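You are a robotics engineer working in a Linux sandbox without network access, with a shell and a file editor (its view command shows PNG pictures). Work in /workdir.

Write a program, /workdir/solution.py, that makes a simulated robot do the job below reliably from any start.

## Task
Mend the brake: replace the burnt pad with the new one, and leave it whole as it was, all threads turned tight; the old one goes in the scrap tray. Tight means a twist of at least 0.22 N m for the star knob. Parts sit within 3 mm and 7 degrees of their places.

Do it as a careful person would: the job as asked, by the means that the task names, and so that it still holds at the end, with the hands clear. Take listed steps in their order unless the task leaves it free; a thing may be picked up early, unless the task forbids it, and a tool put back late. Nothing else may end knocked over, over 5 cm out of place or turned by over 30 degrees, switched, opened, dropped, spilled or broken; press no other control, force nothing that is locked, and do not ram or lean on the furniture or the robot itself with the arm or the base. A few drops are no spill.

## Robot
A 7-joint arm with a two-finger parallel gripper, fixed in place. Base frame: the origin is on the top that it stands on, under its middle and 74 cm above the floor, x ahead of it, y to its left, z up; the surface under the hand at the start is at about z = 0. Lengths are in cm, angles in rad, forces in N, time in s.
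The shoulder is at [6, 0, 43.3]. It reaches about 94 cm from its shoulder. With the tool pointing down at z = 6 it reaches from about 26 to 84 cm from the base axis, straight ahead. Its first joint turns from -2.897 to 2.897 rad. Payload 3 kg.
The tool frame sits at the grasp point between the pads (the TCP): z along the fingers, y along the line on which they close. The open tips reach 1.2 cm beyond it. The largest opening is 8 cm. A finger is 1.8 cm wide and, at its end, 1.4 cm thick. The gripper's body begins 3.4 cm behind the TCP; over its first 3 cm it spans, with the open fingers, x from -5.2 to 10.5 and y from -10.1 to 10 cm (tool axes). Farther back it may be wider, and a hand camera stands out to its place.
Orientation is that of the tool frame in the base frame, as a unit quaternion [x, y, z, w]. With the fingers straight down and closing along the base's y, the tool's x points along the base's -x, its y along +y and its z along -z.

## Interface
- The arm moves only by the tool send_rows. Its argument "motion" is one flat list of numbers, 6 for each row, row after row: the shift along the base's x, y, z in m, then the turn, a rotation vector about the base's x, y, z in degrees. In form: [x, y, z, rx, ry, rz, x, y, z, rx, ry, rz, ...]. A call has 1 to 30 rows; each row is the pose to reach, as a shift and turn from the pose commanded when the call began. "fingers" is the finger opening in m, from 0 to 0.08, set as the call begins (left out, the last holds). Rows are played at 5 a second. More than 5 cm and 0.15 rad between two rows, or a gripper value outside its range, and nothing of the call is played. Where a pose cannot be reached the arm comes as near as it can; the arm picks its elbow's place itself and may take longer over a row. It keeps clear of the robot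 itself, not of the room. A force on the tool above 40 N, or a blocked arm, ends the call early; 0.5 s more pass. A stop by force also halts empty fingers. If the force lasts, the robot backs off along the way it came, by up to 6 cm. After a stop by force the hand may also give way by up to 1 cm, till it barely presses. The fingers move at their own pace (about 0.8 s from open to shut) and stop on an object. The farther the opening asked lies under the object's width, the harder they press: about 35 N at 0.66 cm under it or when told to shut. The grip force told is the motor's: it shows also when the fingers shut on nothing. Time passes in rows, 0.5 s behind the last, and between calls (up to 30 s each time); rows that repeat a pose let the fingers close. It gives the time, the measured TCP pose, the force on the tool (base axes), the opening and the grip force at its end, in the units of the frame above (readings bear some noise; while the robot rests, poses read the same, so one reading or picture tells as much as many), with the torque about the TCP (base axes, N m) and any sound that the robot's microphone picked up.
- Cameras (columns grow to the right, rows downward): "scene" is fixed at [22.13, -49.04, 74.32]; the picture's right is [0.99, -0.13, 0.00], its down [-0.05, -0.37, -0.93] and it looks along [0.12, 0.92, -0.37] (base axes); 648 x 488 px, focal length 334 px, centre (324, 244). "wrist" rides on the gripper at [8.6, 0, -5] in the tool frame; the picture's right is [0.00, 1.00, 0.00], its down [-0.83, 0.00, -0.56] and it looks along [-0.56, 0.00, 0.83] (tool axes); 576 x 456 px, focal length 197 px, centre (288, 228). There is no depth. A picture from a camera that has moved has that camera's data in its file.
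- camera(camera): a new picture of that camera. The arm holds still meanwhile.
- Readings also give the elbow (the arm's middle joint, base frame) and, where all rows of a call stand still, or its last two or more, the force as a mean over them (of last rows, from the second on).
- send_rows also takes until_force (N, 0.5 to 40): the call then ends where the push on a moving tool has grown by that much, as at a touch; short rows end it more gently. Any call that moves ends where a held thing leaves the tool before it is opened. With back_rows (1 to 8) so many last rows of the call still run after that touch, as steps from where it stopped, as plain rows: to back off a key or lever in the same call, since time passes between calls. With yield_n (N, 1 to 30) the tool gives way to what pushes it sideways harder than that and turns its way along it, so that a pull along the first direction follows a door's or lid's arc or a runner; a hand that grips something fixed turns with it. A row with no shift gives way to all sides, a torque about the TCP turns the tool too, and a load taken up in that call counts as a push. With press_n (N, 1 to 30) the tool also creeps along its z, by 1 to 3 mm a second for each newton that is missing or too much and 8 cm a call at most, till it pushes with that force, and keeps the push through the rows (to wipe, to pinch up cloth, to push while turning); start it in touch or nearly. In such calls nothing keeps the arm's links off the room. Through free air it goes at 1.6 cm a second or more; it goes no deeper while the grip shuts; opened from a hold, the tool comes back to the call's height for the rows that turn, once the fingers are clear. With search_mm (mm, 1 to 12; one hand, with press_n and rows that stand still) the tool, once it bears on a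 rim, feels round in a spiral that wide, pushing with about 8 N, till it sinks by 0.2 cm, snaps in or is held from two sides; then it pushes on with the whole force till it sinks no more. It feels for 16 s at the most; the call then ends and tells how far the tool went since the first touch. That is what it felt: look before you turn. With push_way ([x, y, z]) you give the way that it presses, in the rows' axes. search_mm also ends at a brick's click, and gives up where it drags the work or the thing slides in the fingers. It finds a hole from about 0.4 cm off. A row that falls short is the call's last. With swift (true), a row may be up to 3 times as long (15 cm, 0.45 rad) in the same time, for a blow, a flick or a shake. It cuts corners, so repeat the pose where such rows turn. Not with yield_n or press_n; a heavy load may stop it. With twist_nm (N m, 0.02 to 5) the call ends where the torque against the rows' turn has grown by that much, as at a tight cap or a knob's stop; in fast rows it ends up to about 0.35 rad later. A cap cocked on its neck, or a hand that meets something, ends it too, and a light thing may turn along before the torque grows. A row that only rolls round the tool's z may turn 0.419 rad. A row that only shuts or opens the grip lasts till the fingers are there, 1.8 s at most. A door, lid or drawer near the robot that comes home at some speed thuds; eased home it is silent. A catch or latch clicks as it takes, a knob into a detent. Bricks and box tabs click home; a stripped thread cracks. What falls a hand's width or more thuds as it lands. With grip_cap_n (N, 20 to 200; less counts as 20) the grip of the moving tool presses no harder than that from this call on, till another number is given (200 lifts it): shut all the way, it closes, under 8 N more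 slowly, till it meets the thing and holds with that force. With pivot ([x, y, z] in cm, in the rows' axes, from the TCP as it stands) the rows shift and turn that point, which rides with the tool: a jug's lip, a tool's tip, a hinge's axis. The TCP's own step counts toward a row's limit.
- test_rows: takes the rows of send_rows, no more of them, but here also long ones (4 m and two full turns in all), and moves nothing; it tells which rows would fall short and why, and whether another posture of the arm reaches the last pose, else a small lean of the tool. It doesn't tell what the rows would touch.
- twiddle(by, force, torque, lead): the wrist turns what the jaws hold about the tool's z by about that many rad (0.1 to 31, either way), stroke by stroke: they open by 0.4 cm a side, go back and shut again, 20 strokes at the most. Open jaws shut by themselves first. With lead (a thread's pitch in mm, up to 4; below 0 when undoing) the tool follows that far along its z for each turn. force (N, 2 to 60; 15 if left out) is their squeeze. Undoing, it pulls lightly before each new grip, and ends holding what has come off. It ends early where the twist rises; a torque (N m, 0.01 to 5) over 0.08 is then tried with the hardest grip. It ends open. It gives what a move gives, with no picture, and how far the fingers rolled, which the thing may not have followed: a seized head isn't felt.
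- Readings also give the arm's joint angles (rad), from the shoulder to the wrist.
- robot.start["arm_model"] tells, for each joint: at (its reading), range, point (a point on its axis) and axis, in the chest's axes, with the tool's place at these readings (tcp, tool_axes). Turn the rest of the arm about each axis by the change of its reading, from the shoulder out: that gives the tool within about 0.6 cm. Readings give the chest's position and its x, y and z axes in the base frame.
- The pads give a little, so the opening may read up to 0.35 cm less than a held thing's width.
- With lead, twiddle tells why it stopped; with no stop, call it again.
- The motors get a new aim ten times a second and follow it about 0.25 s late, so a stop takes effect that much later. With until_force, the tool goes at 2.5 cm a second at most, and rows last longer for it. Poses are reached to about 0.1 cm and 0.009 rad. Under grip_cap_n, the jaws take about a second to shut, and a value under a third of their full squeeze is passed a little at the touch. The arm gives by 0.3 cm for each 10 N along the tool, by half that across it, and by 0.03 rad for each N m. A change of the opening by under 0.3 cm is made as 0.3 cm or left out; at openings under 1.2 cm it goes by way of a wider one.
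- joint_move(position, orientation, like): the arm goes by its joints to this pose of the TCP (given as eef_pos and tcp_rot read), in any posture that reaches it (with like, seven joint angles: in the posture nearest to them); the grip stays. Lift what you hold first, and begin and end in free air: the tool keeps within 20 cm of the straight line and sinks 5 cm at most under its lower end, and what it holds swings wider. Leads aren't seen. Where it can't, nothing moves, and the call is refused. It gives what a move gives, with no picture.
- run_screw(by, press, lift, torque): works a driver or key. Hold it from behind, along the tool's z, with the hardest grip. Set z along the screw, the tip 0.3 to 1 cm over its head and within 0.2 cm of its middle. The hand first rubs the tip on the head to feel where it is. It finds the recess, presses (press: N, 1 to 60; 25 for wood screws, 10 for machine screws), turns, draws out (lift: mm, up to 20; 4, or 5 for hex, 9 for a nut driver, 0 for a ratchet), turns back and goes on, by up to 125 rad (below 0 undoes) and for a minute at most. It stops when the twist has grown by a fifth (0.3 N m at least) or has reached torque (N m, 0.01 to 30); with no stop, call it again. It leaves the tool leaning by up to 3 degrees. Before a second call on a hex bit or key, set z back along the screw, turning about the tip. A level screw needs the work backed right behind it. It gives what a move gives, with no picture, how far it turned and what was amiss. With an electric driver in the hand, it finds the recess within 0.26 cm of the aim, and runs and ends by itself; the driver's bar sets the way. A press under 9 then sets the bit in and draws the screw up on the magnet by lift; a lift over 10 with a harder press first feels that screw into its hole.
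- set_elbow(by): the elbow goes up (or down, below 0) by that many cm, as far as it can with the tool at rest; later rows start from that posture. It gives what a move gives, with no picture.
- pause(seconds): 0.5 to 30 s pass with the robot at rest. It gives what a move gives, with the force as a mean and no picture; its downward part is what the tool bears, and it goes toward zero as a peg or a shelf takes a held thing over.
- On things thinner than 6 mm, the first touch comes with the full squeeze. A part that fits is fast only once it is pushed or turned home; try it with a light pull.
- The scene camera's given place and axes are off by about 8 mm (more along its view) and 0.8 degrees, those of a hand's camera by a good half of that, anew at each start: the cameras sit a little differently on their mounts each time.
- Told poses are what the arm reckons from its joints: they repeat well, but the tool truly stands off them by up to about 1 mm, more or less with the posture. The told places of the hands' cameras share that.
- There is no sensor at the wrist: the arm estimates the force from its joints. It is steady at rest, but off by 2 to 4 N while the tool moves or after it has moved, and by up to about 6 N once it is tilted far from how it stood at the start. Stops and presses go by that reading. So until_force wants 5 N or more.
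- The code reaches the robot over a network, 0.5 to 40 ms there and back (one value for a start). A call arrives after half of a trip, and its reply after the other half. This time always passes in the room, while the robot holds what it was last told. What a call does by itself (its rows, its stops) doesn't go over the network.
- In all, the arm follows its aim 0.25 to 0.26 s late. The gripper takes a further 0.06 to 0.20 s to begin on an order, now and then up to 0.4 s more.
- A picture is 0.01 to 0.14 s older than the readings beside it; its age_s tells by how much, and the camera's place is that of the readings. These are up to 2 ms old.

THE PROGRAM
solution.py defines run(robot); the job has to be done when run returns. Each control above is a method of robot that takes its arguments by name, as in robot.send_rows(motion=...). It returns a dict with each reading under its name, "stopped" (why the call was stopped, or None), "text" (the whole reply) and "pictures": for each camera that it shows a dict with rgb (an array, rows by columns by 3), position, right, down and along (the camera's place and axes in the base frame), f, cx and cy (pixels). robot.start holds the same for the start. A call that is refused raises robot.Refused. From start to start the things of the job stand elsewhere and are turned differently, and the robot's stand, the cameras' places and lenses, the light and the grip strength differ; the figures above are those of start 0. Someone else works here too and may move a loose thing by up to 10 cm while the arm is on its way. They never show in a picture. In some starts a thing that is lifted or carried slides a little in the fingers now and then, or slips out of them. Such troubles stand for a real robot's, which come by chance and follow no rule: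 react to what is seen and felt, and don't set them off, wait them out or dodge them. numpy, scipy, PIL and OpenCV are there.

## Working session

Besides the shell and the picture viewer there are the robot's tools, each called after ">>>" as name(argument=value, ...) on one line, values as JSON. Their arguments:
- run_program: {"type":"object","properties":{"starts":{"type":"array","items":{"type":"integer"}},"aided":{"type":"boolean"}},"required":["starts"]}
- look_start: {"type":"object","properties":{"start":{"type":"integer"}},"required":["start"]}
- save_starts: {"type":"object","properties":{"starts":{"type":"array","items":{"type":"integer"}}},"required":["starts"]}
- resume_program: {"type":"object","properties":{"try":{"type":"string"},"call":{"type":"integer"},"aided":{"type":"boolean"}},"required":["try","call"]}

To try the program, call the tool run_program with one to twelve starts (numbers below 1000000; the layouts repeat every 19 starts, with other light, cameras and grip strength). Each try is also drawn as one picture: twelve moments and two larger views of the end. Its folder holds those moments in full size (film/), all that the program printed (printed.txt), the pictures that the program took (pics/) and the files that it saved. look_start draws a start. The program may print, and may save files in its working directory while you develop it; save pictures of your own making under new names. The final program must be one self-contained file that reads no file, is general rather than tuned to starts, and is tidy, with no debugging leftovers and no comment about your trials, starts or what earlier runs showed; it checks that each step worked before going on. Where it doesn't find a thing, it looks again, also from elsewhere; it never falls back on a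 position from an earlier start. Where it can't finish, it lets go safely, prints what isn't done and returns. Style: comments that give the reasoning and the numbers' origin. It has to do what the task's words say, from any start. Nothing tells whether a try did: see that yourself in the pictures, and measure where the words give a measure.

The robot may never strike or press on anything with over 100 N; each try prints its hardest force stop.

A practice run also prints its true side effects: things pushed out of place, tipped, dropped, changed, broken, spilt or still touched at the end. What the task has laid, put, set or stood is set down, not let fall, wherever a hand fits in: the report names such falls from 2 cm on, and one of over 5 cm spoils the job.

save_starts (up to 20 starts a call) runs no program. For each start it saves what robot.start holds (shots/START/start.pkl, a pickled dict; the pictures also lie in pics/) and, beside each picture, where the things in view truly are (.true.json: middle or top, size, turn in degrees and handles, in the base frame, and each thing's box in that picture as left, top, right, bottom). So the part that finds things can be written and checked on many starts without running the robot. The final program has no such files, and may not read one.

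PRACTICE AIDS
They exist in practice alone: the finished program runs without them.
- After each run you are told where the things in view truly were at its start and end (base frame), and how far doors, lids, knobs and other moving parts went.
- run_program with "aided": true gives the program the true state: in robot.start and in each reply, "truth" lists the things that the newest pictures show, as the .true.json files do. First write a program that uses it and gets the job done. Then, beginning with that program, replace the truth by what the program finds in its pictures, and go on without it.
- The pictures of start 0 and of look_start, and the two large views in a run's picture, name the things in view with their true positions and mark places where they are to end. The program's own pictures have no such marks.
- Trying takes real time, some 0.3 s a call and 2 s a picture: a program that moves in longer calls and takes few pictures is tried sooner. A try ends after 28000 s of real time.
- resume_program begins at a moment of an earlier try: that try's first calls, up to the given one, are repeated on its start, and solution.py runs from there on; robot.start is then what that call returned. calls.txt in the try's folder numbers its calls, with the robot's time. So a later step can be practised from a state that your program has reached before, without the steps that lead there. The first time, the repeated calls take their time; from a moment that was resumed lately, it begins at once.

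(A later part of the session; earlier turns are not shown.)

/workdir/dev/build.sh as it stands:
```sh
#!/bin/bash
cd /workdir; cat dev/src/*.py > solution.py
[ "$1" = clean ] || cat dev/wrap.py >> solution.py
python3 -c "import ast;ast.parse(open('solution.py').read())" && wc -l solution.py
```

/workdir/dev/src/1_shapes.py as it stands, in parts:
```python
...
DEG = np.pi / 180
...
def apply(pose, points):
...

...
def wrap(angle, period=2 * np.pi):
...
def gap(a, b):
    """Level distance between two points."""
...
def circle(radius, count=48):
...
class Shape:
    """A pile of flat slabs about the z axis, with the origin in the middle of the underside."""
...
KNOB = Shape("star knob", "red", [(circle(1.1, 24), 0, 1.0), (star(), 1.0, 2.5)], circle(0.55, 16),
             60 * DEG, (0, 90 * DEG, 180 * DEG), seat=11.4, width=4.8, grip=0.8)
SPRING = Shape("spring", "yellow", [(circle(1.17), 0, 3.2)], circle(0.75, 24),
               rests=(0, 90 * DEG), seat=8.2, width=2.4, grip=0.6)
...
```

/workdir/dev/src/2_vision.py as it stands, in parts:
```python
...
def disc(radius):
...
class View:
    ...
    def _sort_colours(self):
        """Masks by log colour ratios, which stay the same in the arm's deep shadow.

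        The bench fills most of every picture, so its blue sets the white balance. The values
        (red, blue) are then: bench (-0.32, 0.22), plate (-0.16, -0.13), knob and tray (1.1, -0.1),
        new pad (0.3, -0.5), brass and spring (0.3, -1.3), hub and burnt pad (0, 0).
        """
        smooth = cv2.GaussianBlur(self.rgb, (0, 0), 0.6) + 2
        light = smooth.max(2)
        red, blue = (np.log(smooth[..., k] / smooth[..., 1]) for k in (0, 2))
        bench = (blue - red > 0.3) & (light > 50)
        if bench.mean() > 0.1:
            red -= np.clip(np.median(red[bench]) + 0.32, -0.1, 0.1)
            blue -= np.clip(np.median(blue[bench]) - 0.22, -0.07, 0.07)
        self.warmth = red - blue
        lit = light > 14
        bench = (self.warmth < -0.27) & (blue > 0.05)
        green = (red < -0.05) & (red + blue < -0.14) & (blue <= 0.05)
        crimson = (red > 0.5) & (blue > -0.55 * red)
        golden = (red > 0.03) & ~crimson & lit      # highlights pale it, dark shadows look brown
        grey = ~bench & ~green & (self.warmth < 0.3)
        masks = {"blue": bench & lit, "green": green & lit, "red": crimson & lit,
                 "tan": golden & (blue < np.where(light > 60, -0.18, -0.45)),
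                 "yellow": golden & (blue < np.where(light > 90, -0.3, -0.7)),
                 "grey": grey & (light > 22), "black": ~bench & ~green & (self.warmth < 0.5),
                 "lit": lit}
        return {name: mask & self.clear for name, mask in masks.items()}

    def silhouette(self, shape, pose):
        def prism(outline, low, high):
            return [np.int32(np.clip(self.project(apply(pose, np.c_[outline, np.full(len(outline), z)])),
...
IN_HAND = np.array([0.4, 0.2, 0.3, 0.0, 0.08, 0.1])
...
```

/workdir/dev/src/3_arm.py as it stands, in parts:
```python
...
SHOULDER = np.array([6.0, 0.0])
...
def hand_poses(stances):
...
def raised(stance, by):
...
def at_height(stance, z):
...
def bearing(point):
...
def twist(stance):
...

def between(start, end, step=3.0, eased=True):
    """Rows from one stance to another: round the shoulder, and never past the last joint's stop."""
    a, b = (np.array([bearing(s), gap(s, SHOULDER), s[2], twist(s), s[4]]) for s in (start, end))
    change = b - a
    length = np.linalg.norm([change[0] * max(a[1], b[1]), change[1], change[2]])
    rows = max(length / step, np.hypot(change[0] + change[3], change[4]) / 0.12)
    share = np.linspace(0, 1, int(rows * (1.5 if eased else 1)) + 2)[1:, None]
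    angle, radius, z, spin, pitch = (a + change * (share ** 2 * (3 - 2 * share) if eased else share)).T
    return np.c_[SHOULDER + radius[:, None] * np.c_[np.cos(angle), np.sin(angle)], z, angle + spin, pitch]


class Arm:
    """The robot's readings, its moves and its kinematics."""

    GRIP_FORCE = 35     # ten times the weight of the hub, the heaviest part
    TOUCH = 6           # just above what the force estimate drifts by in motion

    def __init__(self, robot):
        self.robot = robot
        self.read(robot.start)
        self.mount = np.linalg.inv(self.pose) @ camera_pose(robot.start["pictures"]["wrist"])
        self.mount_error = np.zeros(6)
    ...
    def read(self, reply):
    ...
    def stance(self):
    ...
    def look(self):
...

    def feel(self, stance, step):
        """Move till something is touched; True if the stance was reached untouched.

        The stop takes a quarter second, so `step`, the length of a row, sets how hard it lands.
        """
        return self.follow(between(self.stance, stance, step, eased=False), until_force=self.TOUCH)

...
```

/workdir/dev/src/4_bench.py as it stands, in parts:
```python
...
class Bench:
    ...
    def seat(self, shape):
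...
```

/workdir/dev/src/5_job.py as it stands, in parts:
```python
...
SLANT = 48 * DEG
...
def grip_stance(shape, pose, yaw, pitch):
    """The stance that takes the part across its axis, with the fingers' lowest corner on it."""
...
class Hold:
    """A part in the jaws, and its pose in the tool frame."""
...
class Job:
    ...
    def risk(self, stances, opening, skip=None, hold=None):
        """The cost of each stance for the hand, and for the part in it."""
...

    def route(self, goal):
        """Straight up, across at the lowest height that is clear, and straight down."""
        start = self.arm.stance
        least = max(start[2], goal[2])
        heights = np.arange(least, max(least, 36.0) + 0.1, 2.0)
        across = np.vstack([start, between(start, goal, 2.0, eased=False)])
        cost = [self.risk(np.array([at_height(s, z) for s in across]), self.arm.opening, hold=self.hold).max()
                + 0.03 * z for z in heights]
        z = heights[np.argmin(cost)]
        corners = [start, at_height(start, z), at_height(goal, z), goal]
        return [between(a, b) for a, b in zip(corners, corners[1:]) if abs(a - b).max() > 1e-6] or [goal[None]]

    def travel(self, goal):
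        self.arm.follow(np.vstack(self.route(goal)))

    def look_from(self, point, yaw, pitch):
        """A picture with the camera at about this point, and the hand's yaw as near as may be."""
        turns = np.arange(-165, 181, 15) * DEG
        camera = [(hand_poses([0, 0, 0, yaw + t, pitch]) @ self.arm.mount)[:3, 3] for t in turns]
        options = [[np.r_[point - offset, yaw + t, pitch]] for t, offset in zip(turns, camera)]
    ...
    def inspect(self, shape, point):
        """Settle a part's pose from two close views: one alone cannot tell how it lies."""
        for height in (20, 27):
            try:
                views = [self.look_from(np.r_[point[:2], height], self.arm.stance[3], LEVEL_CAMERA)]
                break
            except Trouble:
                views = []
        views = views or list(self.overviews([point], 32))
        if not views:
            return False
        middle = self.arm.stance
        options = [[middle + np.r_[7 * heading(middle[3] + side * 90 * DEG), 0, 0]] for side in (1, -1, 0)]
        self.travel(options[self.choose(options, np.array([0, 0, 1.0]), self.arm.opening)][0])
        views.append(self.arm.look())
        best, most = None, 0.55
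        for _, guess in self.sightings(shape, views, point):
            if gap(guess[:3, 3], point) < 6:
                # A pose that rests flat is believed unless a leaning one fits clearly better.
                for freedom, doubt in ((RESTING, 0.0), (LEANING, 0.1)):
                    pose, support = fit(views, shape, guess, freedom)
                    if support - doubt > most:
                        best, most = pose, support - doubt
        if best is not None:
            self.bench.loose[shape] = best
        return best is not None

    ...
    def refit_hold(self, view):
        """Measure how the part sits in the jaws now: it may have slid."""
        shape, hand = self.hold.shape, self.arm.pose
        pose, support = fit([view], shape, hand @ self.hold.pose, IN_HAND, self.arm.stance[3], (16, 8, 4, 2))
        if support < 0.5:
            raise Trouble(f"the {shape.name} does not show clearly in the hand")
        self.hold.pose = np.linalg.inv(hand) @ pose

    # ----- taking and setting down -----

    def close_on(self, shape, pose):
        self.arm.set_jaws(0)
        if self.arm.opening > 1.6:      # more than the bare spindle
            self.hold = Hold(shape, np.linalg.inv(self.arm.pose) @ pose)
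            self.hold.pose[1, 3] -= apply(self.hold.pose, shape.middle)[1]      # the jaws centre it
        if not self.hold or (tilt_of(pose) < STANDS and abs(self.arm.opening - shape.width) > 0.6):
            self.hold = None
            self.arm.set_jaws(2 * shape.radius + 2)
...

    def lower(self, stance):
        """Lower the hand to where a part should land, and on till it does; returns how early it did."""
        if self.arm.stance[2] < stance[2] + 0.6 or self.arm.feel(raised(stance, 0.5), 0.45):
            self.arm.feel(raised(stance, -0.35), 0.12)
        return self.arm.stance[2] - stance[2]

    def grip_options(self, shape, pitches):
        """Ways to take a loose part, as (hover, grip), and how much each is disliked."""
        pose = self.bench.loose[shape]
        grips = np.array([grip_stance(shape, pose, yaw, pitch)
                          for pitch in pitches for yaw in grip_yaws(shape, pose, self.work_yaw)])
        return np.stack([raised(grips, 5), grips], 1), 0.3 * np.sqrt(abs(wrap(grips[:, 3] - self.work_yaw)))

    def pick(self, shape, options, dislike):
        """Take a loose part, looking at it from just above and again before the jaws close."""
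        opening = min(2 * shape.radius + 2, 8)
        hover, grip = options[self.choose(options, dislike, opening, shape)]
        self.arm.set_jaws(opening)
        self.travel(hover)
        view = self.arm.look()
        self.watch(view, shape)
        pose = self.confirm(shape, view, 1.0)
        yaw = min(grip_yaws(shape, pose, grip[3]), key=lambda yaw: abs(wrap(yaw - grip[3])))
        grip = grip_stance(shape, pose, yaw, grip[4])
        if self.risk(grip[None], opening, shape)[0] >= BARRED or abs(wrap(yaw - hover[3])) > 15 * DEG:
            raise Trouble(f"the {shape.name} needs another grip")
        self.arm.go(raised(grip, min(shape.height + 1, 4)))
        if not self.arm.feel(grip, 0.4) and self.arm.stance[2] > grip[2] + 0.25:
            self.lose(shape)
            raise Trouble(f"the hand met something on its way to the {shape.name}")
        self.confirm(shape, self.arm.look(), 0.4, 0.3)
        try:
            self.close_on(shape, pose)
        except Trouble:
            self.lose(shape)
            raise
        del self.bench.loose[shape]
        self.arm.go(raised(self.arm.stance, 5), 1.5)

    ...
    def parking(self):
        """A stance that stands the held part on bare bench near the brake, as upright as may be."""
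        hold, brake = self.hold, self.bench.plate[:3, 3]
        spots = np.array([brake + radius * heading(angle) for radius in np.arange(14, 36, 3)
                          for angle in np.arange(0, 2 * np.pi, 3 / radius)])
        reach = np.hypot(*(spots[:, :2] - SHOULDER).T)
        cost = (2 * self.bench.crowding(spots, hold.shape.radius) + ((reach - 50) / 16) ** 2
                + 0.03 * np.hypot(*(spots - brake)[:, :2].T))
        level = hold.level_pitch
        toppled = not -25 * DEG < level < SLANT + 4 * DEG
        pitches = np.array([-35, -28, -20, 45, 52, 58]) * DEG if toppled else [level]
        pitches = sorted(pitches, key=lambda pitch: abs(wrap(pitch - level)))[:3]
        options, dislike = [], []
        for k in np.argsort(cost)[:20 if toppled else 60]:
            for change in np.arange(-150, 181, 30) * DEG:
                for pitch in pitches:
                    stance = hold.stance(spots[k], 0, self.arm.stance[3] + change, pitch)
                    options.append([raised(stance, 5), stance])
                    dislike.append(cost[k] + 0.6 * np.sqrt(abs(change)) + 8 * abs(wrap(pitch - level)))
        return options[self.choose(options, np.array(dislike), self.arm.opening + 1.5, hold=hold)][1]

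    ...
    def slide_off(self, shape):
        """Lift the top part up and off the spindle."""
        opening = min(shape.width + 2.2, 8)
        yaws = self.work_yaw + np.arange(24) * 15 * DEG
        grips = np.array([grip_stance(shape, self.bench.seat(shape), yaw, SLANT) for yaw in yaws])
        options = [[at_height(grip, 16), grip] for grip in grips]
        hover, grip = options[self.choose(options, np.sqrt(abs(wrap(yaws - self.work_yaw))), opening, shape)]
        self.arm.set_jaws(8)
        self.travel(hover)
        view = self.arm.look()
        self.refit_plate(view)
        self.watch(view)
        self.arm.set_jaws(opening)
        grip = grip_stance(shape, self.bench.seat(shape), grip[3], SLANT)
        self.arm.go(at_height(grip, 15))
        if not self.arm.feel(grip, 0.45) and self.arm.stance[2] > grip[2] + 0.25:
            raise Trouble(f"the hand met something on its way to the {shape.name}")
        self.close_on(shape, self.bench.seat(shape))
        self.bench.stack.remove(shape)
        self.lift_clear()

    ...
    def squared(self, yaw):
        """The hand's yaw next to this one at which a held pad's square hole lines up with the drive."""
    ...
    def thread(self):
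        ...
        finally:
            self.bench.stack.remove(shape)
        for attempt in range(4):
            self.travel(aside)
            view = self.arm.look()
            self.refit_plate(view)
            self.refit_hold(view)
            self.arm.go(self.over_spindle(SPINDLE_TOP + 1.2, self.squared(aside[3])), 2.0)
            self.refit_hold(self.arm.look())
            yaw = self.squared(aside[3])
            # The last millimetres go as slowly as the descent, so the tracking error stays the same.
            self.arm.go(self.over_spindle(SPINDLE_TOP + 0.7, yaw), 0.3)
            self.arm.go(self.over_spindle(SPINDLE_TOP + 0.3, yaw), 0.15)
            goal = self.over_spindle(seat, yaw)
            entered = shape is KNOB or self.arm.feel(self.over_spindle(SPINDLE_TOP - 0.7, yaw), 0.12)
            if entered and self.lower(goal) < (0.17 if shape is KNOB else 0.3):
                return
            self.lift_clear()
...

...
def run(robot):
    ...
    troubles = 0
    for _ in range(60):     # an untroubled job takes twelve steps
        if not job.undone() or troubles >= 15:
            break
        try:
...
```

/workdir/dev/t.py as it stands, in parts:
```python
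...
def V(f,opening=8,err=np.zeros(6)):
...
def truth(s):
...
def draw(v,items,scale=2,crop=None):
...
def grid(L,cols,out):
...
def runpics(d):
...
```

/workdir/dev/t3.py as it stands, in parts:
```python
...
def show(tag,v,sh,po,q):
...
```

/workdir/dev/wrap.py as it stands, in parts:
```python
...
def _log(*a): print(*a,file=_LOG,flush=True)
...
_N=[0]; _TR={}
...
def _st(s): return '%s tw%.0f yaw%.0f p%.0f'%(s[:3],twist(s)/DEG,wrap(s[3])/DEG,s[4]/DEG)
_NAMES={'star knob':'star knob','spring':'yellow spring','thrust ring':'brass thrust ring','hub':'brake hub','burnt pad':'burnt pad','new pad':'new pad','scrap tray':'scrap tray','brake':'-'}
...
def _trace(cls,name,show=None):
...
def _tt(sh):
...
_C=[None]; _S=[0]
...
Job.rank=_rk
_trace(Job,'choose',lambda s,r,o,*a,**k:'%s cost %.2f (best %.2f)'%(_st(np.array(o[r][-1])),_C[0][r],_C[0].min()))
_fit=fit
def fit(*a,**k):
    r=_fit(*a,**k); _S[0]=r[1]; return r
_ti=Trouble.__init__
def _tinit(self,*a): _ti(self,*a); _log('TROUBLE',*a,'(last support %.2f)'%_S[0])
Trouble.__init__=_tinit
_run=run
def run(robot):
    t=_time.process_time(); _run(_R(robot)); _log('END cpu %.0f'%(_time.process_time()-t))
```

View /tmp/m.png

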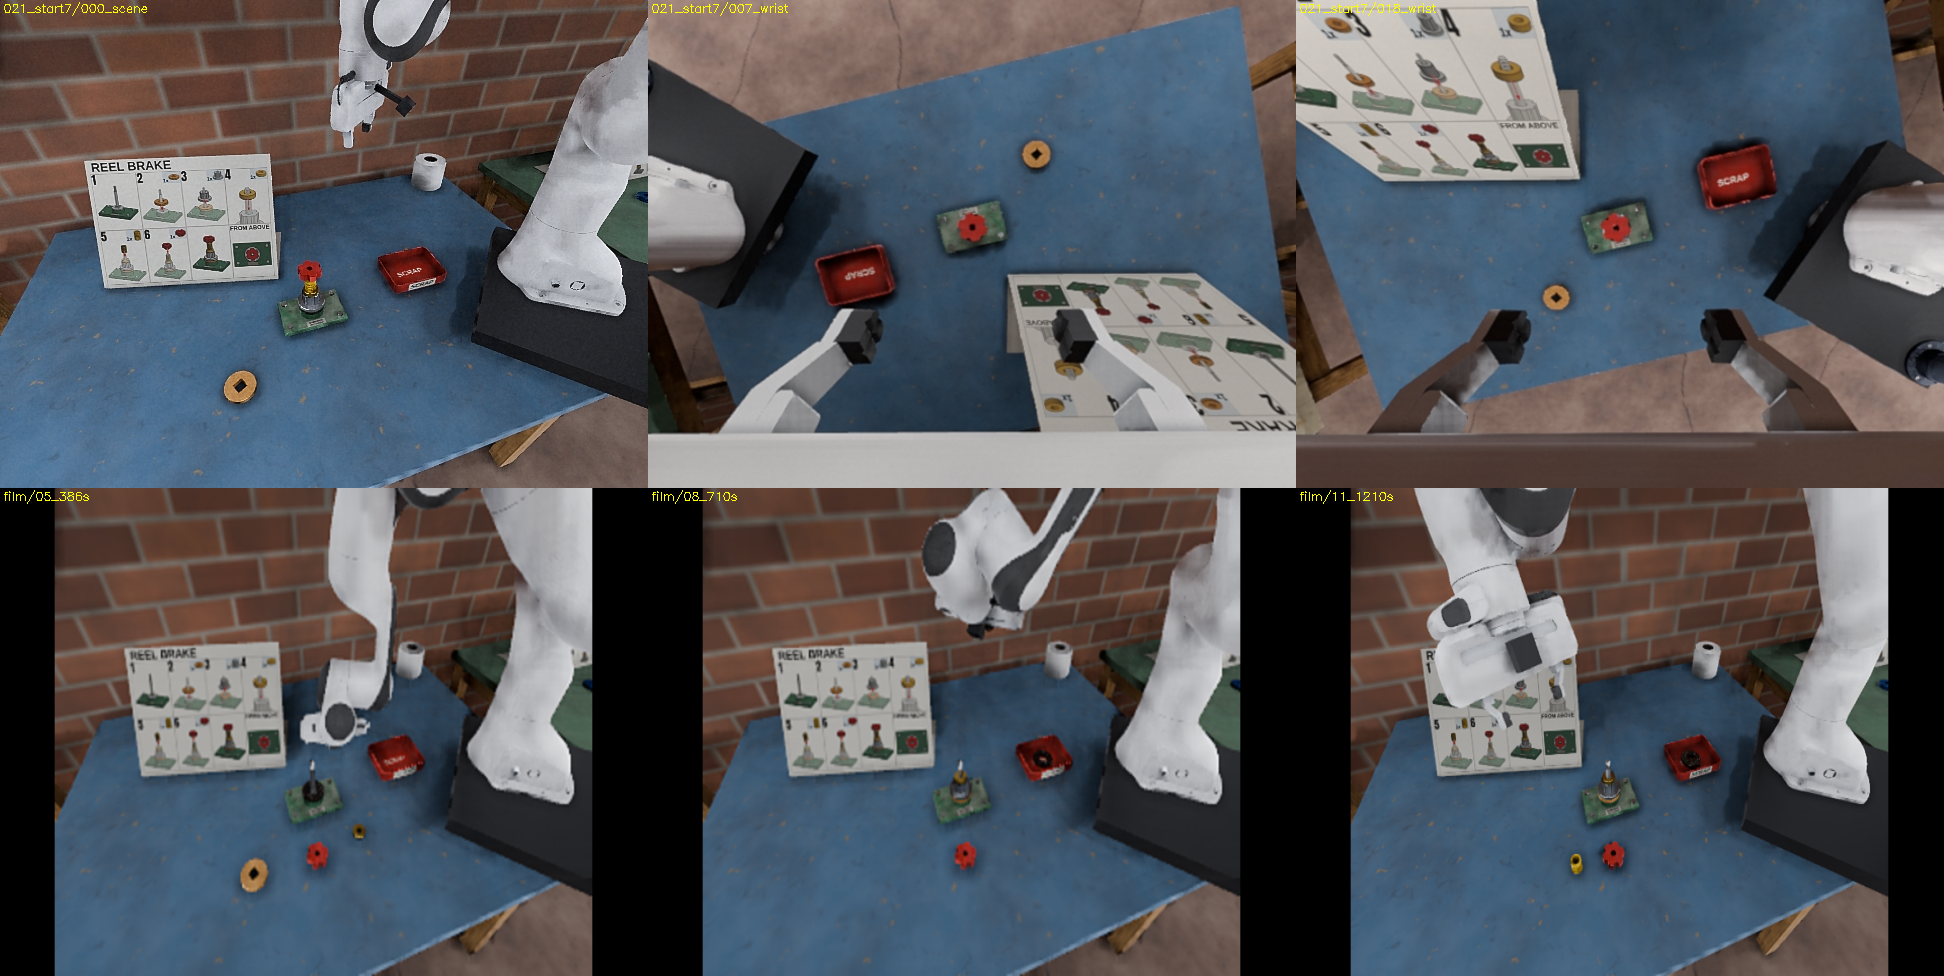

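View /tmp/m2.png

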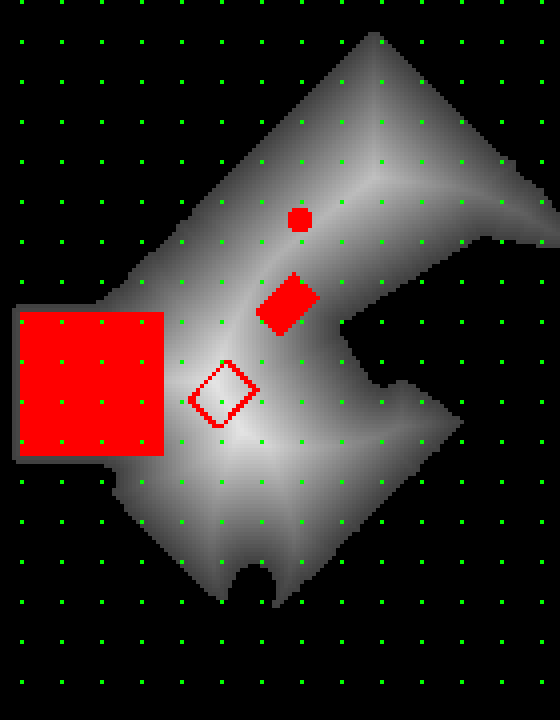

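```bash
cd /workdir; cat > dev/ed.py <<'E'
S='/workdir/dev/src/1_shapes.py'; Vi='/workdir/dev/src/2_vision.py'; A='/workdir/dev/src/3_arm.py'; B='/workdir/dev/src/4_bench.py'; J='/workdir/dev/src/5_job.py'; W='/workdir/dev/wrap.py'
def sub(f,a,b):
    s=open(f).read(); assert s.count(a)==1,(f,a,s.count(a)); open(f,'w').write(s.replace(a,b))
def block(f,a,b,new):
    s=open(f).read(); i=s.index(a); j=s.index(b,i+1); open(f,'w').write(s[:i]+new+s[j:])
E
python3 - <<'E'
exec(open('/workdir/dev/ed.py').read())
sub(S,'Shape("spring", "yellow", [(circle(1.17), 0, 3.2)], circle(0.75, 24),','Shape("spring", "coil", [(circle(1.17), 0, 3.2)], circle(0.8, 24),')
sub(Vi,'''                 "lit": lit}
''','''                 "lit": lit}
        # The spring's bore and the gaps between its turns are black.
        masks["coil"] = masks["yellow"] | (masks["black"] | golden) & (light < 40) & (
            cv2.dilate(np.uint8(masks["yellow"]), disc(12)) > 0)
''')
block(A,'def between(','\n\nclass Arm','''def between(start, end, step=3.0, eased=True, bulge=0.0):
    """Rows from one stance to another: round the shoulder, and never past the last joint's stop.

    `bulge` is how far the middle of the way swings outward.
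    """
    a, b = (np.array([bearing(s), gap(s, SHOULDER), s[2], twist(s), s[4]]) for s in (start, end))
    change = b - a
    length = np.linalg.norm([change[0] * max(a[1], b[1]), abs(change[1]) + 3 * abs(bulge), change[2]])
    rows = max(length / step, np.hypot(change[0] + change[3], change[4]) / 0.12)
    share = np.linspace(0, 1, int(rows * (1.5 if eased else 1)) + 2)[1:]
    share = share ** 2 * (3 - 2 * share) if eased else share
    angle, radius, z, spin, pitch = (a + np.outer(share, change)).T
    radius += bulge * np.sin(np.pi * share)
    return np.c_[SHOULDER + radius[:, None] * np.c_[np.cos(angle), np.sin(angle)], z, angle + spin, pitch]
''')
sub(A,'def feel(self, stance, step):','def feel(self, stance, step, force=TOUCH):')
sub(A,'until_force=self.TOUCH','until_force=force')
block(J,'    def route(self, goal):','    def travel','''    def route(self, goal):
        """Straight up, across on the lowest way that is clear, and straight down."""
        start = self.arm.stance
        least, best = max(start[2], goal[2]), (np.inf,)
        for bulge in (0, -6, 6, -12):
            across = np.vstack([start, between(start, goal, 2.0, False, bulge)])
            if bulge and not all(28 < gap(stance, SHOULDER) < 66 for stance in across[[len(across) // 2]]):
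                continue
            for z in np.arange(least, max(least, 36.0) + 0.1, 2.0):
                # Low ways are worth more with a part in the jaws: if it slips, it falls less far.
                cost = (0.1 if self.hold else 0.03) * z + 0.03 * abs(bulge)
                if cost < best[0]:
                    level = np.array([at_height(stance, z) for stance in across])
                    best = min(best, (cost + self.risk(level, self.arm.opening, hold=self.hold).max(), z, bulge))
        _, z, bulge = best
        rise, fall = at_height(start, z), at_height(goal, z)
        return [between(start, rise), between(rise, fall, bulge=bulge), between(fall, goal)]

''')
sub(J,'''                + 0.03 * np.hypot(*(spots - brake)[:, :2].T))''','''                + 0.025 * sum(np.hypot(*(spots - end)[:, :2].T) for end in (brake, self.arm.pose[:3, 3])))''')
block(J,'    def lower(self, stance):','    def grip_options','''    def lower(self, stance, beyond=0.5, slow=0.5, force=Arm.TOUCH):
        """Lower the hand to the stance, or that far `beyond` it, till it lands; returns how early it did.

        Only the last stretch, where the landing is due, is `slow`. Before it, `force` is put up with.
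        """
        if self.arm.stance[2] < stance[2] + slow + 0.1 or self.arm.feel(raised(stance, slow), 0.4, force):
            self.arm.feel(raised(stance, -beyond), 0.12)
        return self.arm.stance[2] - stance[2]

''')
sub(J,'''        if not self.arm.feel(grip, 0.4) and self.arm.stance[2] > grip[2] + 0.25:
''','''        if self.lower(grip, beyond=0) > 0.3:
''')
sub(J,'''        if not self.arm.feel(grip, 0.45) and self.arm.stance[2] > grip[2] + 0.25:
''','''        if self.lower(grip, beyond=0) > 0.3:
''')
sub(J,'''            self.refit_hold(self.arm.look())
            yaw = self.squared(aside[3])
''','''            if self.has_slid(self.arm.look()):
                continue
            yaw = self.squared(aside[3])
''')
sub(J,'''            if entered and self.lower(goal) < (0.17 if shape is KNOB else 0.3):''','''            # On the spindle a part may rub a little; a pad meets its drive 0.9 cm above its seat.
            if entered and self.lower(goal, slow=1.3, force=15) < (0.17 if shape is KNOB else 0.3):''')
sub(J,'''    # ----- taking and setting down -----
''','''    def has_slid(self, view):
        """Whether the part has left its place in the jaws, judged against any background."""
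        believed = self.arm.pose @ self.hold.pose
        pose, support = fit([view], self.hold.shape, believed, IN_HAND * [1, 1, 1, 0, 0, 0], self.arm.stance[3])
        return support > 0.5 and gap(pose[:3, 3], believed[:3, 3]) > 0.15

    # ----- taking and setting down -----
''')
sub(J,'''                    if support - doubt > most:
''','''                    if support - doubt > most and apply(pose, shape.points)[:, 2].min() > -0.2:
''')
sub(J,'troubles >= 15','troubles >= 25')
sub(J,'for _ in range(60):     # an','for _ in range(100):    # an')
sub(W,'''    r=_fit(*a,**k); _S[0]=r[1]; return r
''','''    r=_fit(*a,**k); _S[0]=r[1]
    import sys as _sys,pickle as _pk
    _FITS.append(dict(by=_sys._getframe(1).f_code.co_name,views=[(v.n,v.opening,v.error) for v in a[0]],shape=a[1].name,args=a[2:],kw=k,pose=r[0],support=r[1],truth=a[0][-1].truth.get(_NAMES[a[1].name])))
    _pk.dump(_FITS,open('fits.pkl','wb'))
    return r
_FITS=[]
_look=Arm.look
def _lk(self):
    v=_look(self); v.n=_N[0]; v.opening=self.opening; v.error=self.mount_error; v.truth=dict(_TR); return v
Arm.look=_lk
_route=Job.route
def _rt(self,g): r=_route(self,g); _Z[0]=r[1][0][2]; return r
_Z=[0]; Job.route=_rt
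_trace(Job,'has_slid',lambda s,r,v:'%s s%.2f'%(r,_S[0])+_tt(s.hold.shape))
''')
sub(W,"'%s cost %.2f (best %.2f)'%(_st(np.array(o[r][-1])),_C[0][r],_C[0].min())","'%s cost %.2f (best %.2f) via z%.0f'%(_st(np.array(o[r][-1])),_C[0][r],_C[0].min(),_Z[0])")
E
cat > /tmp/a.py <<'E'
exec(open('/workdir/dev/t.py').read())
P,err=runpics('runs/021_start7'); L=[]
for n in (294,296,302,321,323,338,384,418):
    if n not in P: print('no',n); continue
    v=V(P[n],2.2,err); st=np.r_[v.hand[:3,3],np.arctan2(-v.hand[0,1],v.hand[1,1]),0]
    g=v.hand@np.linalg.inv(hand_poses(grip_stance(SPRING,np.eye(4),0,SLANT)))
    po,s=fit([v],SPRING,g,IN_HAND,st[3],(16,8,4,2)); print(n,s,Hold(SPRING,np.linalg.inv(v.hand)@po).level_pitch/DEG,(np.linalg.inv(v.hand)@po)[:3,3],(np.linalg.inv(v.hand)@g)[:3,3])
    if len(L)<4:
        a=draw(v,[(SPRING,po)],6,(245,275,331,350)); v.rgb=np.dstack([v.colours['coil']*255.]*3); L.append(np.vstack([a,draw(v,[(SPRING,po)],6,(245,275,331,350))]))
grid(L,4,'/tmp/m.png')
E
python3 /tmp/a.py
```

```text
294 0.7142857142857143 49.187992356303916 [-1.48  0.06  1.63] [-1.35  0.    1.6 ]
296 0.5540540540540541 47.7959043190247 [-1.59  0.01  1.75] [-1.35 -0.    1.6 ]
302 0.6808510638297872 53.63654212252676 [-1.58  0.04  1.44] [-1.35  0.    1.6 ]
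321 0.7452830188679245 49.22141348821859 [-1.56  0.05  1.71] [-1.35 -0.    1.6 ]
323 0.48717948717948717 47.65943970073684 [-1.56  0.03  1.78] [-1.35  0.    1.6 ]
338 0.8125 49.8969947873823 [-1.59  0.07  1.68] [-1.35  0.    1.6 ]
384 0.4153846153846154 47.48829386555499 [-1.5   0.02  1.76] [-1.35  0.    1.6 ]
418 0.7763157894736842 53.37475546957421 [-1.69  0.05  1.49] [-1.35 -0.    1.6 ]
```

View /tmp/m.png

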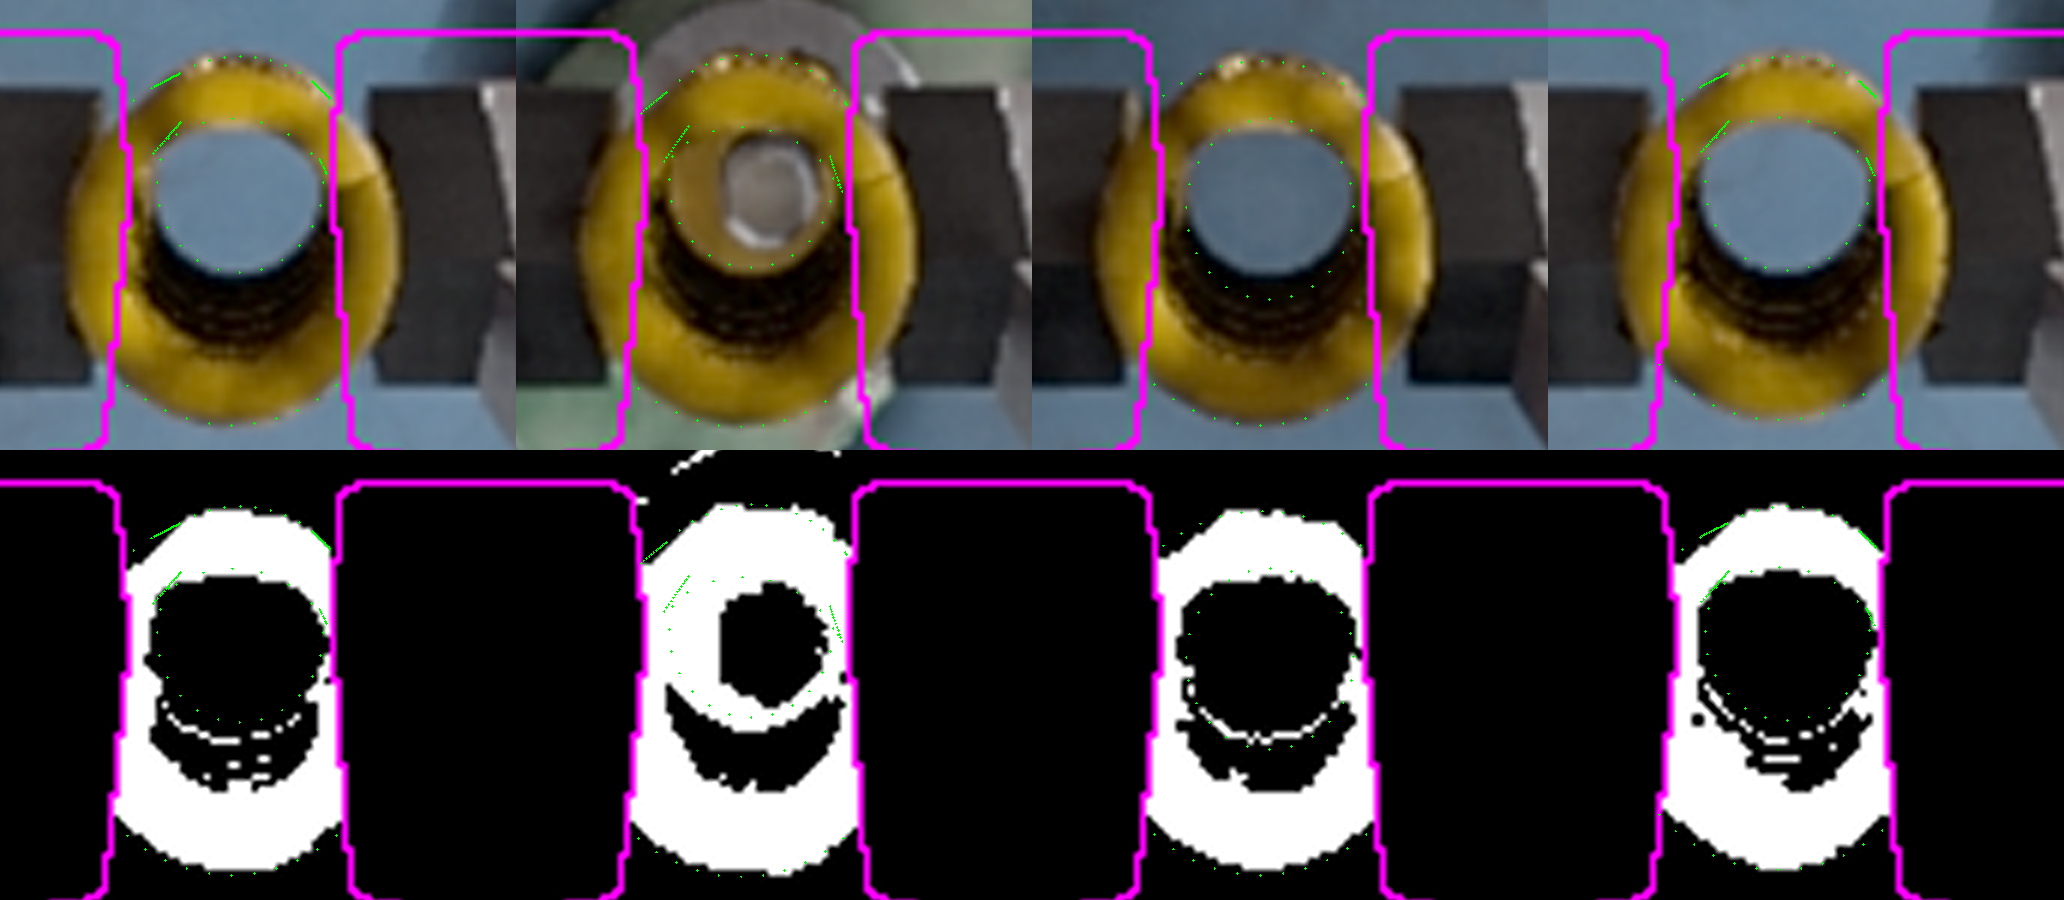

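```bash
cd /workdir; python3 - <<'E'
exec(open('/workdir/dev/ed.py').read())
block(Vi,'        masks["coil"]','        return {name','''        enclosed = cv2.morphologyEx(np.uint8(masks["yellow"]), cv2.MORPH_CLOSE, disc(20)) > 0
        masks["coil"] = masks["yellow"] | enclosed & ((light < 25) | ~bench & ~green)
''')
sub(S,'[(circle(1.17), 0, 3.2)], circle(0.8, 24),','[(circle(1.0), 0, 3.2), (circle(1.2), 0.2, 3.0)], circle(0.83, 24),')
E
python3 /tmp/a.py
```

```text
294 0.9054054054054054 47.98658219415779 [-1.65  0.03  1.74] [-1.35  0.    1.6 ]
296 0.4657534246575342 48.44643248211556 [-1.5   0.08  1.64] [-1.35 -0.    1.6 ]
302 0.9054054054054054 47.84122133721894 [-1.64  0.04  1.74] [-1.35  0.    1.6 ]
321 0.8809523809523809 48.296669394652795 [-1.68  0.04  1.77] [-1.35 -0.    1.6 ]
323 0.4657534246575342 48.12483000304885 [-1.49  0.1   1.69] [-1.35  0.    1.6 ]
338 0.8641975308641975 48.17926698583933 [-1.66  0.04  1.78] [-1.35  0.    1.6 ]
384 0.4155844155844156 48.291487708101904 [-1.46  0.08  1.66] [-1.35  0.    1.6 ]
418 0.9315068493150684 48.01370550008082 [-1.61  0.03  1.71] [-1.35 -0.    1.6 ]
```

View /tmp/m.png

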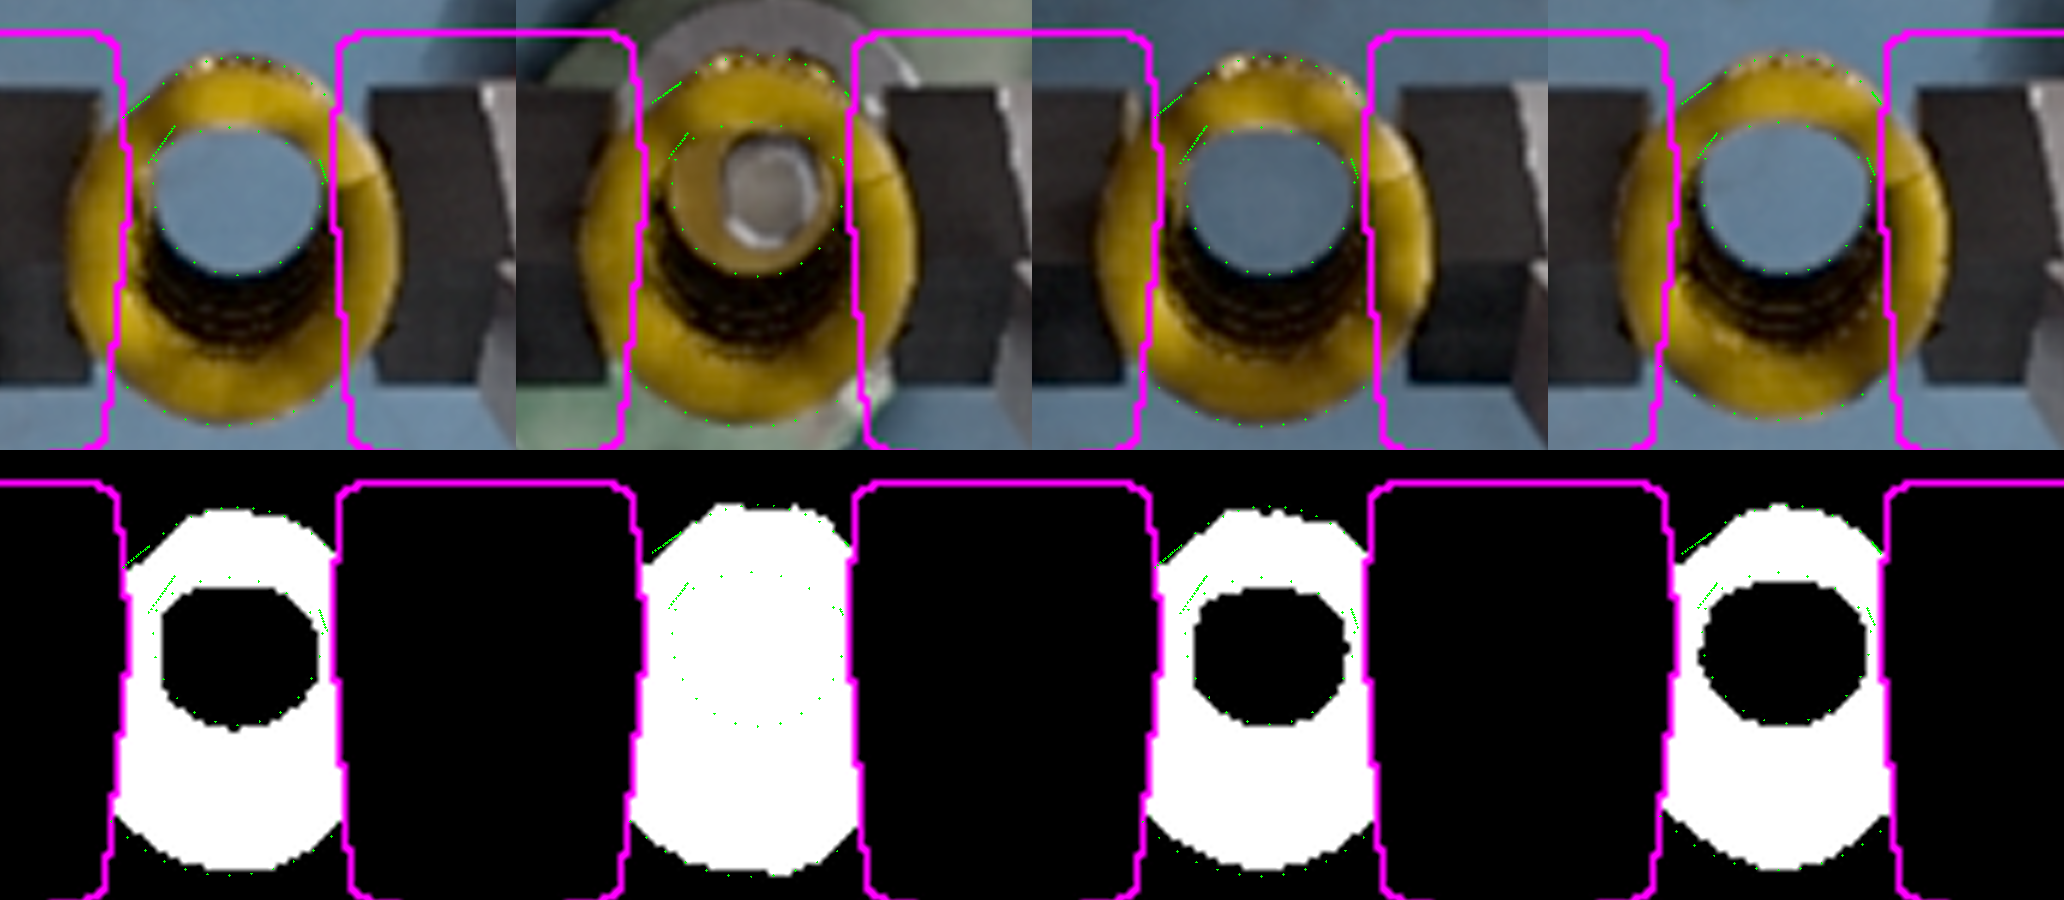

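```bash
cd /workdir; python3 - <<'E'
exec(open('/workdir/dev/ed.py').read())
sub(S,'[(circle(1.0), 0, 3.2), (circle(1.2), 0.2, 3.0)], circle(0.83, 24),','[(circle(1.0), 0, 3.2), (circle(1.16), 0.2, 3.0)], circle(0.81, 24),')
E
python3 /tmp/a.py; dev/build.sh
```

```text
294 0.9078947368421053 47.93378996290135 [-1.45  0.03  1.61] [-1.35  0.    1.6 ]
296 0.44 47.55511602090324 [-1.34  0.05  1.58] [-1.35 -0.    1.6 ]
302 0.9041095890410958 47.841286509615955 [-1.44  0.03  1.61] [-1.35  0.    1.6 ]
321 0.872093023255814 48.35587060738949 [-1.47  0.04  1.64] [-1.35 -0.    1.6 ]
323 0.4230769230769231 47.63466260119007 [-1.33  0.06  1.6 ] [-1.35  0.    1.6 ]
338 0.881578947368421 48.15702072244798 [-1.45  0.04  1.64] [-1.35  0.    1.6 ]
384 0.463768115942029 47.31196770877081 [-1.34  0.06  1.62] [-1.35  0.    1.6 ]
418 0.9178082191780822 47.946690642470436 [-1.41  0.03  1.59] [-1.35 -0.    1.6 ]
1526 solution.py
```

>>> run_program(starts=[0,3,11,14], aided=true)

```text
start 0: the program crashed; ended at 289 s after 64 calls; force stops 0; side effects: none; picture: runs/022_start0/film.png
truly, at the start (base frame, cm): new pad middle [28.4, 62.7, 0.5], turned 165.0 degrees; brake hub middle [15.5, 55.0, 5.6], turned -90.0 degrees; brass thrust ring middle [15.5, 55.0, 7.7], turned -90.0 degrees; yellow spring middle [15.5, 55.0, 9.8], turned -90.0 degrees; star knob middle [15.5, 55.0, 12.6], turned -90.0 degrees; burnt pad middle [15.5, 55.0, 3.4], turned -90.0 degrees; scrap tray top [20.0, 28.0, 0.3], turned 90.0 degrees; scrap tray middle [20.0, 28.0, 1.5], turned -90.0 degrees; trial roll middle [59.0, 0.0, 4.9], turned -60.0 degrees
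truly, at the end (base frame, cm): new pad middle [28.4, 62.7, 0.5], turned 165.0 degrees; brake hub middle [15.5, 55.0, 5.6], turned -90.0 degrees; brass thrust ring middle [15.5, 55.0, 7.7], turned -90.0 degrees; yellow spring middle [15.5, 55.0, 9.8], turned -90.0 degrees; scrap tray top [20.0, 28.0, 0.3], turned 90.0 degrees; scrap tray middle [20.0, 28.0, 1.5], turned -90.0 degrees; leaflet middle [50.7, 76.3, 13.3], turned -104.0 degrees
Traceback (most recent call last):
  File "solution.py", line 1526, in run
    t=_time.process_time(); _run(_R(robot)); _log('END cpu %.0f'%(_time.process_time()-t))
                            ~~~~^^^^^^^^^^^
  File "solution.py", line 1447, in run
    job.step()
    ~~~~~~~~^^
  File "solution.py", line 1412, in step
    self.take_off(stack[-1])
    ~~~~~~~~~~~~~^^^^^^^^^^^
  File "solution.py", line 1250, in take_off
    self.slide_off(shape)
    ~~~~~~~~~~~~~~^^^^^^^
  File "solution.py", line 1487, in f
    r=g(self,*a,**k)
  File "solution.py", line 1234, in slide_off
    if self.lower(grip, beyond=0) > 0.3:
       ~~~~~~~~~~^^^^^^^^^^^^^^^^
  File "solution.py", line 1488, in f
    if show:_log('  ',name,show(self,r,*a,**k))
                           ~~~~^^^^^^^^^^^^^^^
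TypeError: <lambda>() got an unexpected keyword argument 'beyond'

start 3: the program crashed; ended at 291 s after 61 calls; force stops 0; side effects: none; picture: runs/022_start3/film.png
truly, at the start (base frame, cm): new pad middle [27.9, 44.3, 0.5], turned 109.0 degrees; brake hub middle [10.5, 50.0, 5.6], turned -90.0 degrees; brass thrust ring middle [10.5, 50.0, 7.7], turned -90.0 degrees; yellow spring middle [10.5, 50.0, 9.8], turned -90.0 degrees; star knob middle [10.5, 50.0, 12.6], turned -90.0 degrees; burnt pad middle [10.5, 50.0, 3.4], turned -90.0 degrees; scrap tray top [15.0, 23.0, 0.3], turned 90.0 degrees; scrap tray middle [15.0, 23.0, 1.5], turned -90.0 degrees
truly, at the end (base frame, cm): new pad middle [27.9, 44.3, 0.5], turned 109.0 degrees; brake hub middle [10.5, 50.0, 5.6], turned -90.0 degrees; brass thrust ring middle [10.5, 50.0, 7.7], turned -90.0 degrees; yellow spring middle [10.5, 50.0, 9.8], turned -90.0 degrees; star knob middle [-3.5, 51.8, 1.3], turned -110.0 degrees; burnt pad middle [10.5, 50.0, 3.5], turned -90.0 degrees; scrap tray top [15.0, 23.0, 0.3], turned 90.0 degrees; scrap tray middle [15.0, 23.0, 1.5], turned -90.0 degrees; leaflet middle [29.8, 85.1, 13.3], turned -91.0 degrees
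Traceback (most recent call last):
  File "solution.py", line 1526, in run
    t=_time.process_time(); _run(_R(robot)); _log('END cpu %.0f'%(_time.process_time()-t))
                            ~~~~^^^^^^^^^^^
  File "solution.py", line 1447, in run
    job.step()
    ~~~~~~~~^^
  File "solution.py", line 1412, in step
    self.take_off(stack[-1])
    ~~~~~~~~~~~~~^^^^^^^^^^^
  File "solution.py", line 1250, in take_off
    self.slide_off(shape)
    ~~~~~~~~~~~~~~^^^^^^^
  File "solution.py", line 1487, in f
    r=g(self,*a,**k)
  File "solution.py", line 1234, in slide_off
    if self.lower(grip, beyond=0) > 0.3:
       ~~~~~~~~~~^^^^^^^^^^^^^^^^
  File "solution.py", line 1488, in f
    if show:_log('  ',name,show(self,r,*a,**k))
                           ~~~~^^^^^^^^^^^^^^^
TypeError: <lambda>() got an unexpected keyword argument 'beyond'

start 11: the program crashed; ended at 270 s after 62 calls; force stops 0; side effects: none; picture: runs/022_start11/film.png
truly, at the start (base frame, cm): new pad middle [66.9, -4.5, 0.5], turned -175.0 degrees; brake hub middle [45.0, -10.5, 5.6], turned -180.0 degrees; brass thrust ring middle [45.0, -10.5, 7.7], turned -180.0 degrees; yellow spring middle [45.0, -10.5, 9.8], turned -180.0 degrees; star knob middle [45.0, -10.5, 12.6], turned -180.0 degrees; burnt pad middle [45.0, -10.5, 3.4], turned -180.0 degrees; scrap tray top [18.0, -15.0, 0.3], turned 0.0 degrees
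truly, at the end (base frame, cm): new pad middle [66.9, -4.5, 0.5], turned -175.0 degrees; brake hub middle [45.0, -10.5, 5.6], turned -180.0 degrees; brass thrust ring middle [45.0, -10.5, 7.8], turned -180.0 degrees; yellow spring middle [45.0, -10.5, 9.8], turned -180.0 degrees; star knob middle [53.4, 4.4, 1.3], turned 30.0 degrees; burnt pad middle [45.0, -10.5, 3.5], turned -180.0 degrees; scrap tray top [18.0, -15.0, 0.3], turned 0.0 degrees; scrap tray middle [18.0, -15.0, 1.5], turned 180.0 degrees; leaflet middle [63.2, -33.8, 13.3], turned 168.0 degrees
Traceback (most recent call last):
  File "solution.py", line 1526, in run
    t=_time.process_time(); _run(_R(robot)); _log('END cpu %.0f'%(_time.process_time()-t))
                            ~~~~^^^^^^^^^^^
  File "solution.py", line 1447, in run
    job.step()
    ~~~~~~~~^^
  File "solution.py", line 1412, in step
    self.take_off(stack[-1])
    ~~~~~~~~~~~~~^^^^^^^^^^^
  File "solution.py", line 1250, in take_off
    self.slide_off(shape)
    ~~~~~~~~~~~~~~^^^^^^^
  File "solution.py", line 1487, in f
    r=g(self,*a,**k)
  File "solution.py", line 1234, in slide_off
    if self.lower(grip, beyond=0) > 0.3:
       ~~~~~~~~~~^^^^^^^^^^^^^^^^
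  File "solution.py", line 1488, in f
    if show:_log('  ',name,show(self,r,*a,**k))
                           ~~~~^^^^^^^^^^^^^^^
TypeError: <lambda>() got an unexpected keyword argument 'beyond'

start 14: the program crashed; ended at 271 s after 58 calls; force stops 0; side effects: none; picture: runs/022_start14/film.png
truly, at the start (base frame, cm): new pad middle [30.4, 18.6, 0.5], turned -138.0 degrees; brake hub middle [55.0, 15.5, 5.6], turned 0.0 degrees; brass thrust ring middle [55.0, 15.5, 7.7], turned 0.0 degrees; yellow spring middle [55.0, 15.5, 9.8], turned 0.0 degrees; star knob middle [55.0, 15.5, 12.6], turned 0.0 degrees; burnt pad middle [55.0, 15.5, 3.4], turned 0.0 degrees; scrap tray top [82.0, 20.0, 0.3], turned 180.0 degrees
truly, at the end (base frame, cm): new pad middle [30.4, 18.6, 0.5], turned -138.0 degrees; brake hub middle [55.0, 15.5, 5.6], turned 0.0 degrees; brass thrust ring middle [55.0, 15.5, 7.8], turned 0.0 degrees; yellow spring middle [55.0, 15.5, 9.8], turned 0.0 degrees; star knob middle [55.1, 1.6, 1.3], turned -178.0 degrees; scrap tray top [82.0, 20.0, 0.3], turned 180.0 degrees; scrap tray middle [82.0, 20.0, 1.5], turned 0.0 degrees; leaflet middle [40.4, 50.2, 13.3], turned 18.0 degrees
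Traceback (most recent call last):
  File "solution.py", line 1526, in run
    t=_time.process_time(); _run(_R(robot)); _log('END cpu %.0f'%(_time.process_time()-t))
                            ~~~~^^^^^^^^^^^
  File "solution.py", line 1447, in run
    job.step()
    ~~~~~~~~^^
  File "solution.py", line 1412, in step
    self.take_off(stack[-1])
    ~~~~~~~~~~~~~^^^^^^^^^^^
  File "solution.py", line 1250, in take_off
    self.slide_off(shape)
    ~~~~~~~~~~~~~~^^^^^^^
  File "solution.py", line 1487, in f
    r=g(self,*a,**k)
  File "solution.py", line 1234, in slide_off
    if self.lower(grip, beyond=0) > 0.3:
       ~~~~~~~~~~^^^^^^^^^^^^^^^^
  File "solution.py", line 1488, in f
    if show:_log('  ',name,show(self,r,*a,**k))
                           ~~~~^^^^^^^^^^^^^^^
TypeError: <lambda>() got an unexpected keyword argument 'beyond'
```

```bash
cd /workdir; python3 - <<'E'
exec(open('/workdir/dev/ed.py').read())
sub(W,"        if show:_log('  ',name,show(self,r,*a,**k))\n","        if show:\n            try:_log('  ',name,show(self,r,*a))\n            except Exception as e:_log('LOGERR',name,e)\n")
sub(W,"_run=run\n","_run=run; _print=print\ndef print(*a,**k):\n    if k or not str(a[0]).startswith('Trying'): _print(*a,**k)\n")
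E
dev/build.sh
cat > dev/lg.sh <<'E'
#!/bin/bash
# short log
grep -v ' pic$' $1/log.txt | grep -v -e refit_plate -e ' pause ' -e set_elbow | awk '!/send_rows/ || /stopped/' | sed 's/stopped in row/r/; s/the force on the tool changed by as much as was.*/TOUCH/; s/; the commanded pose.*//' | cut -c1-${2:-150}
E
chmod +x dev/lg.sh
```

```text
1530 solution.py
```

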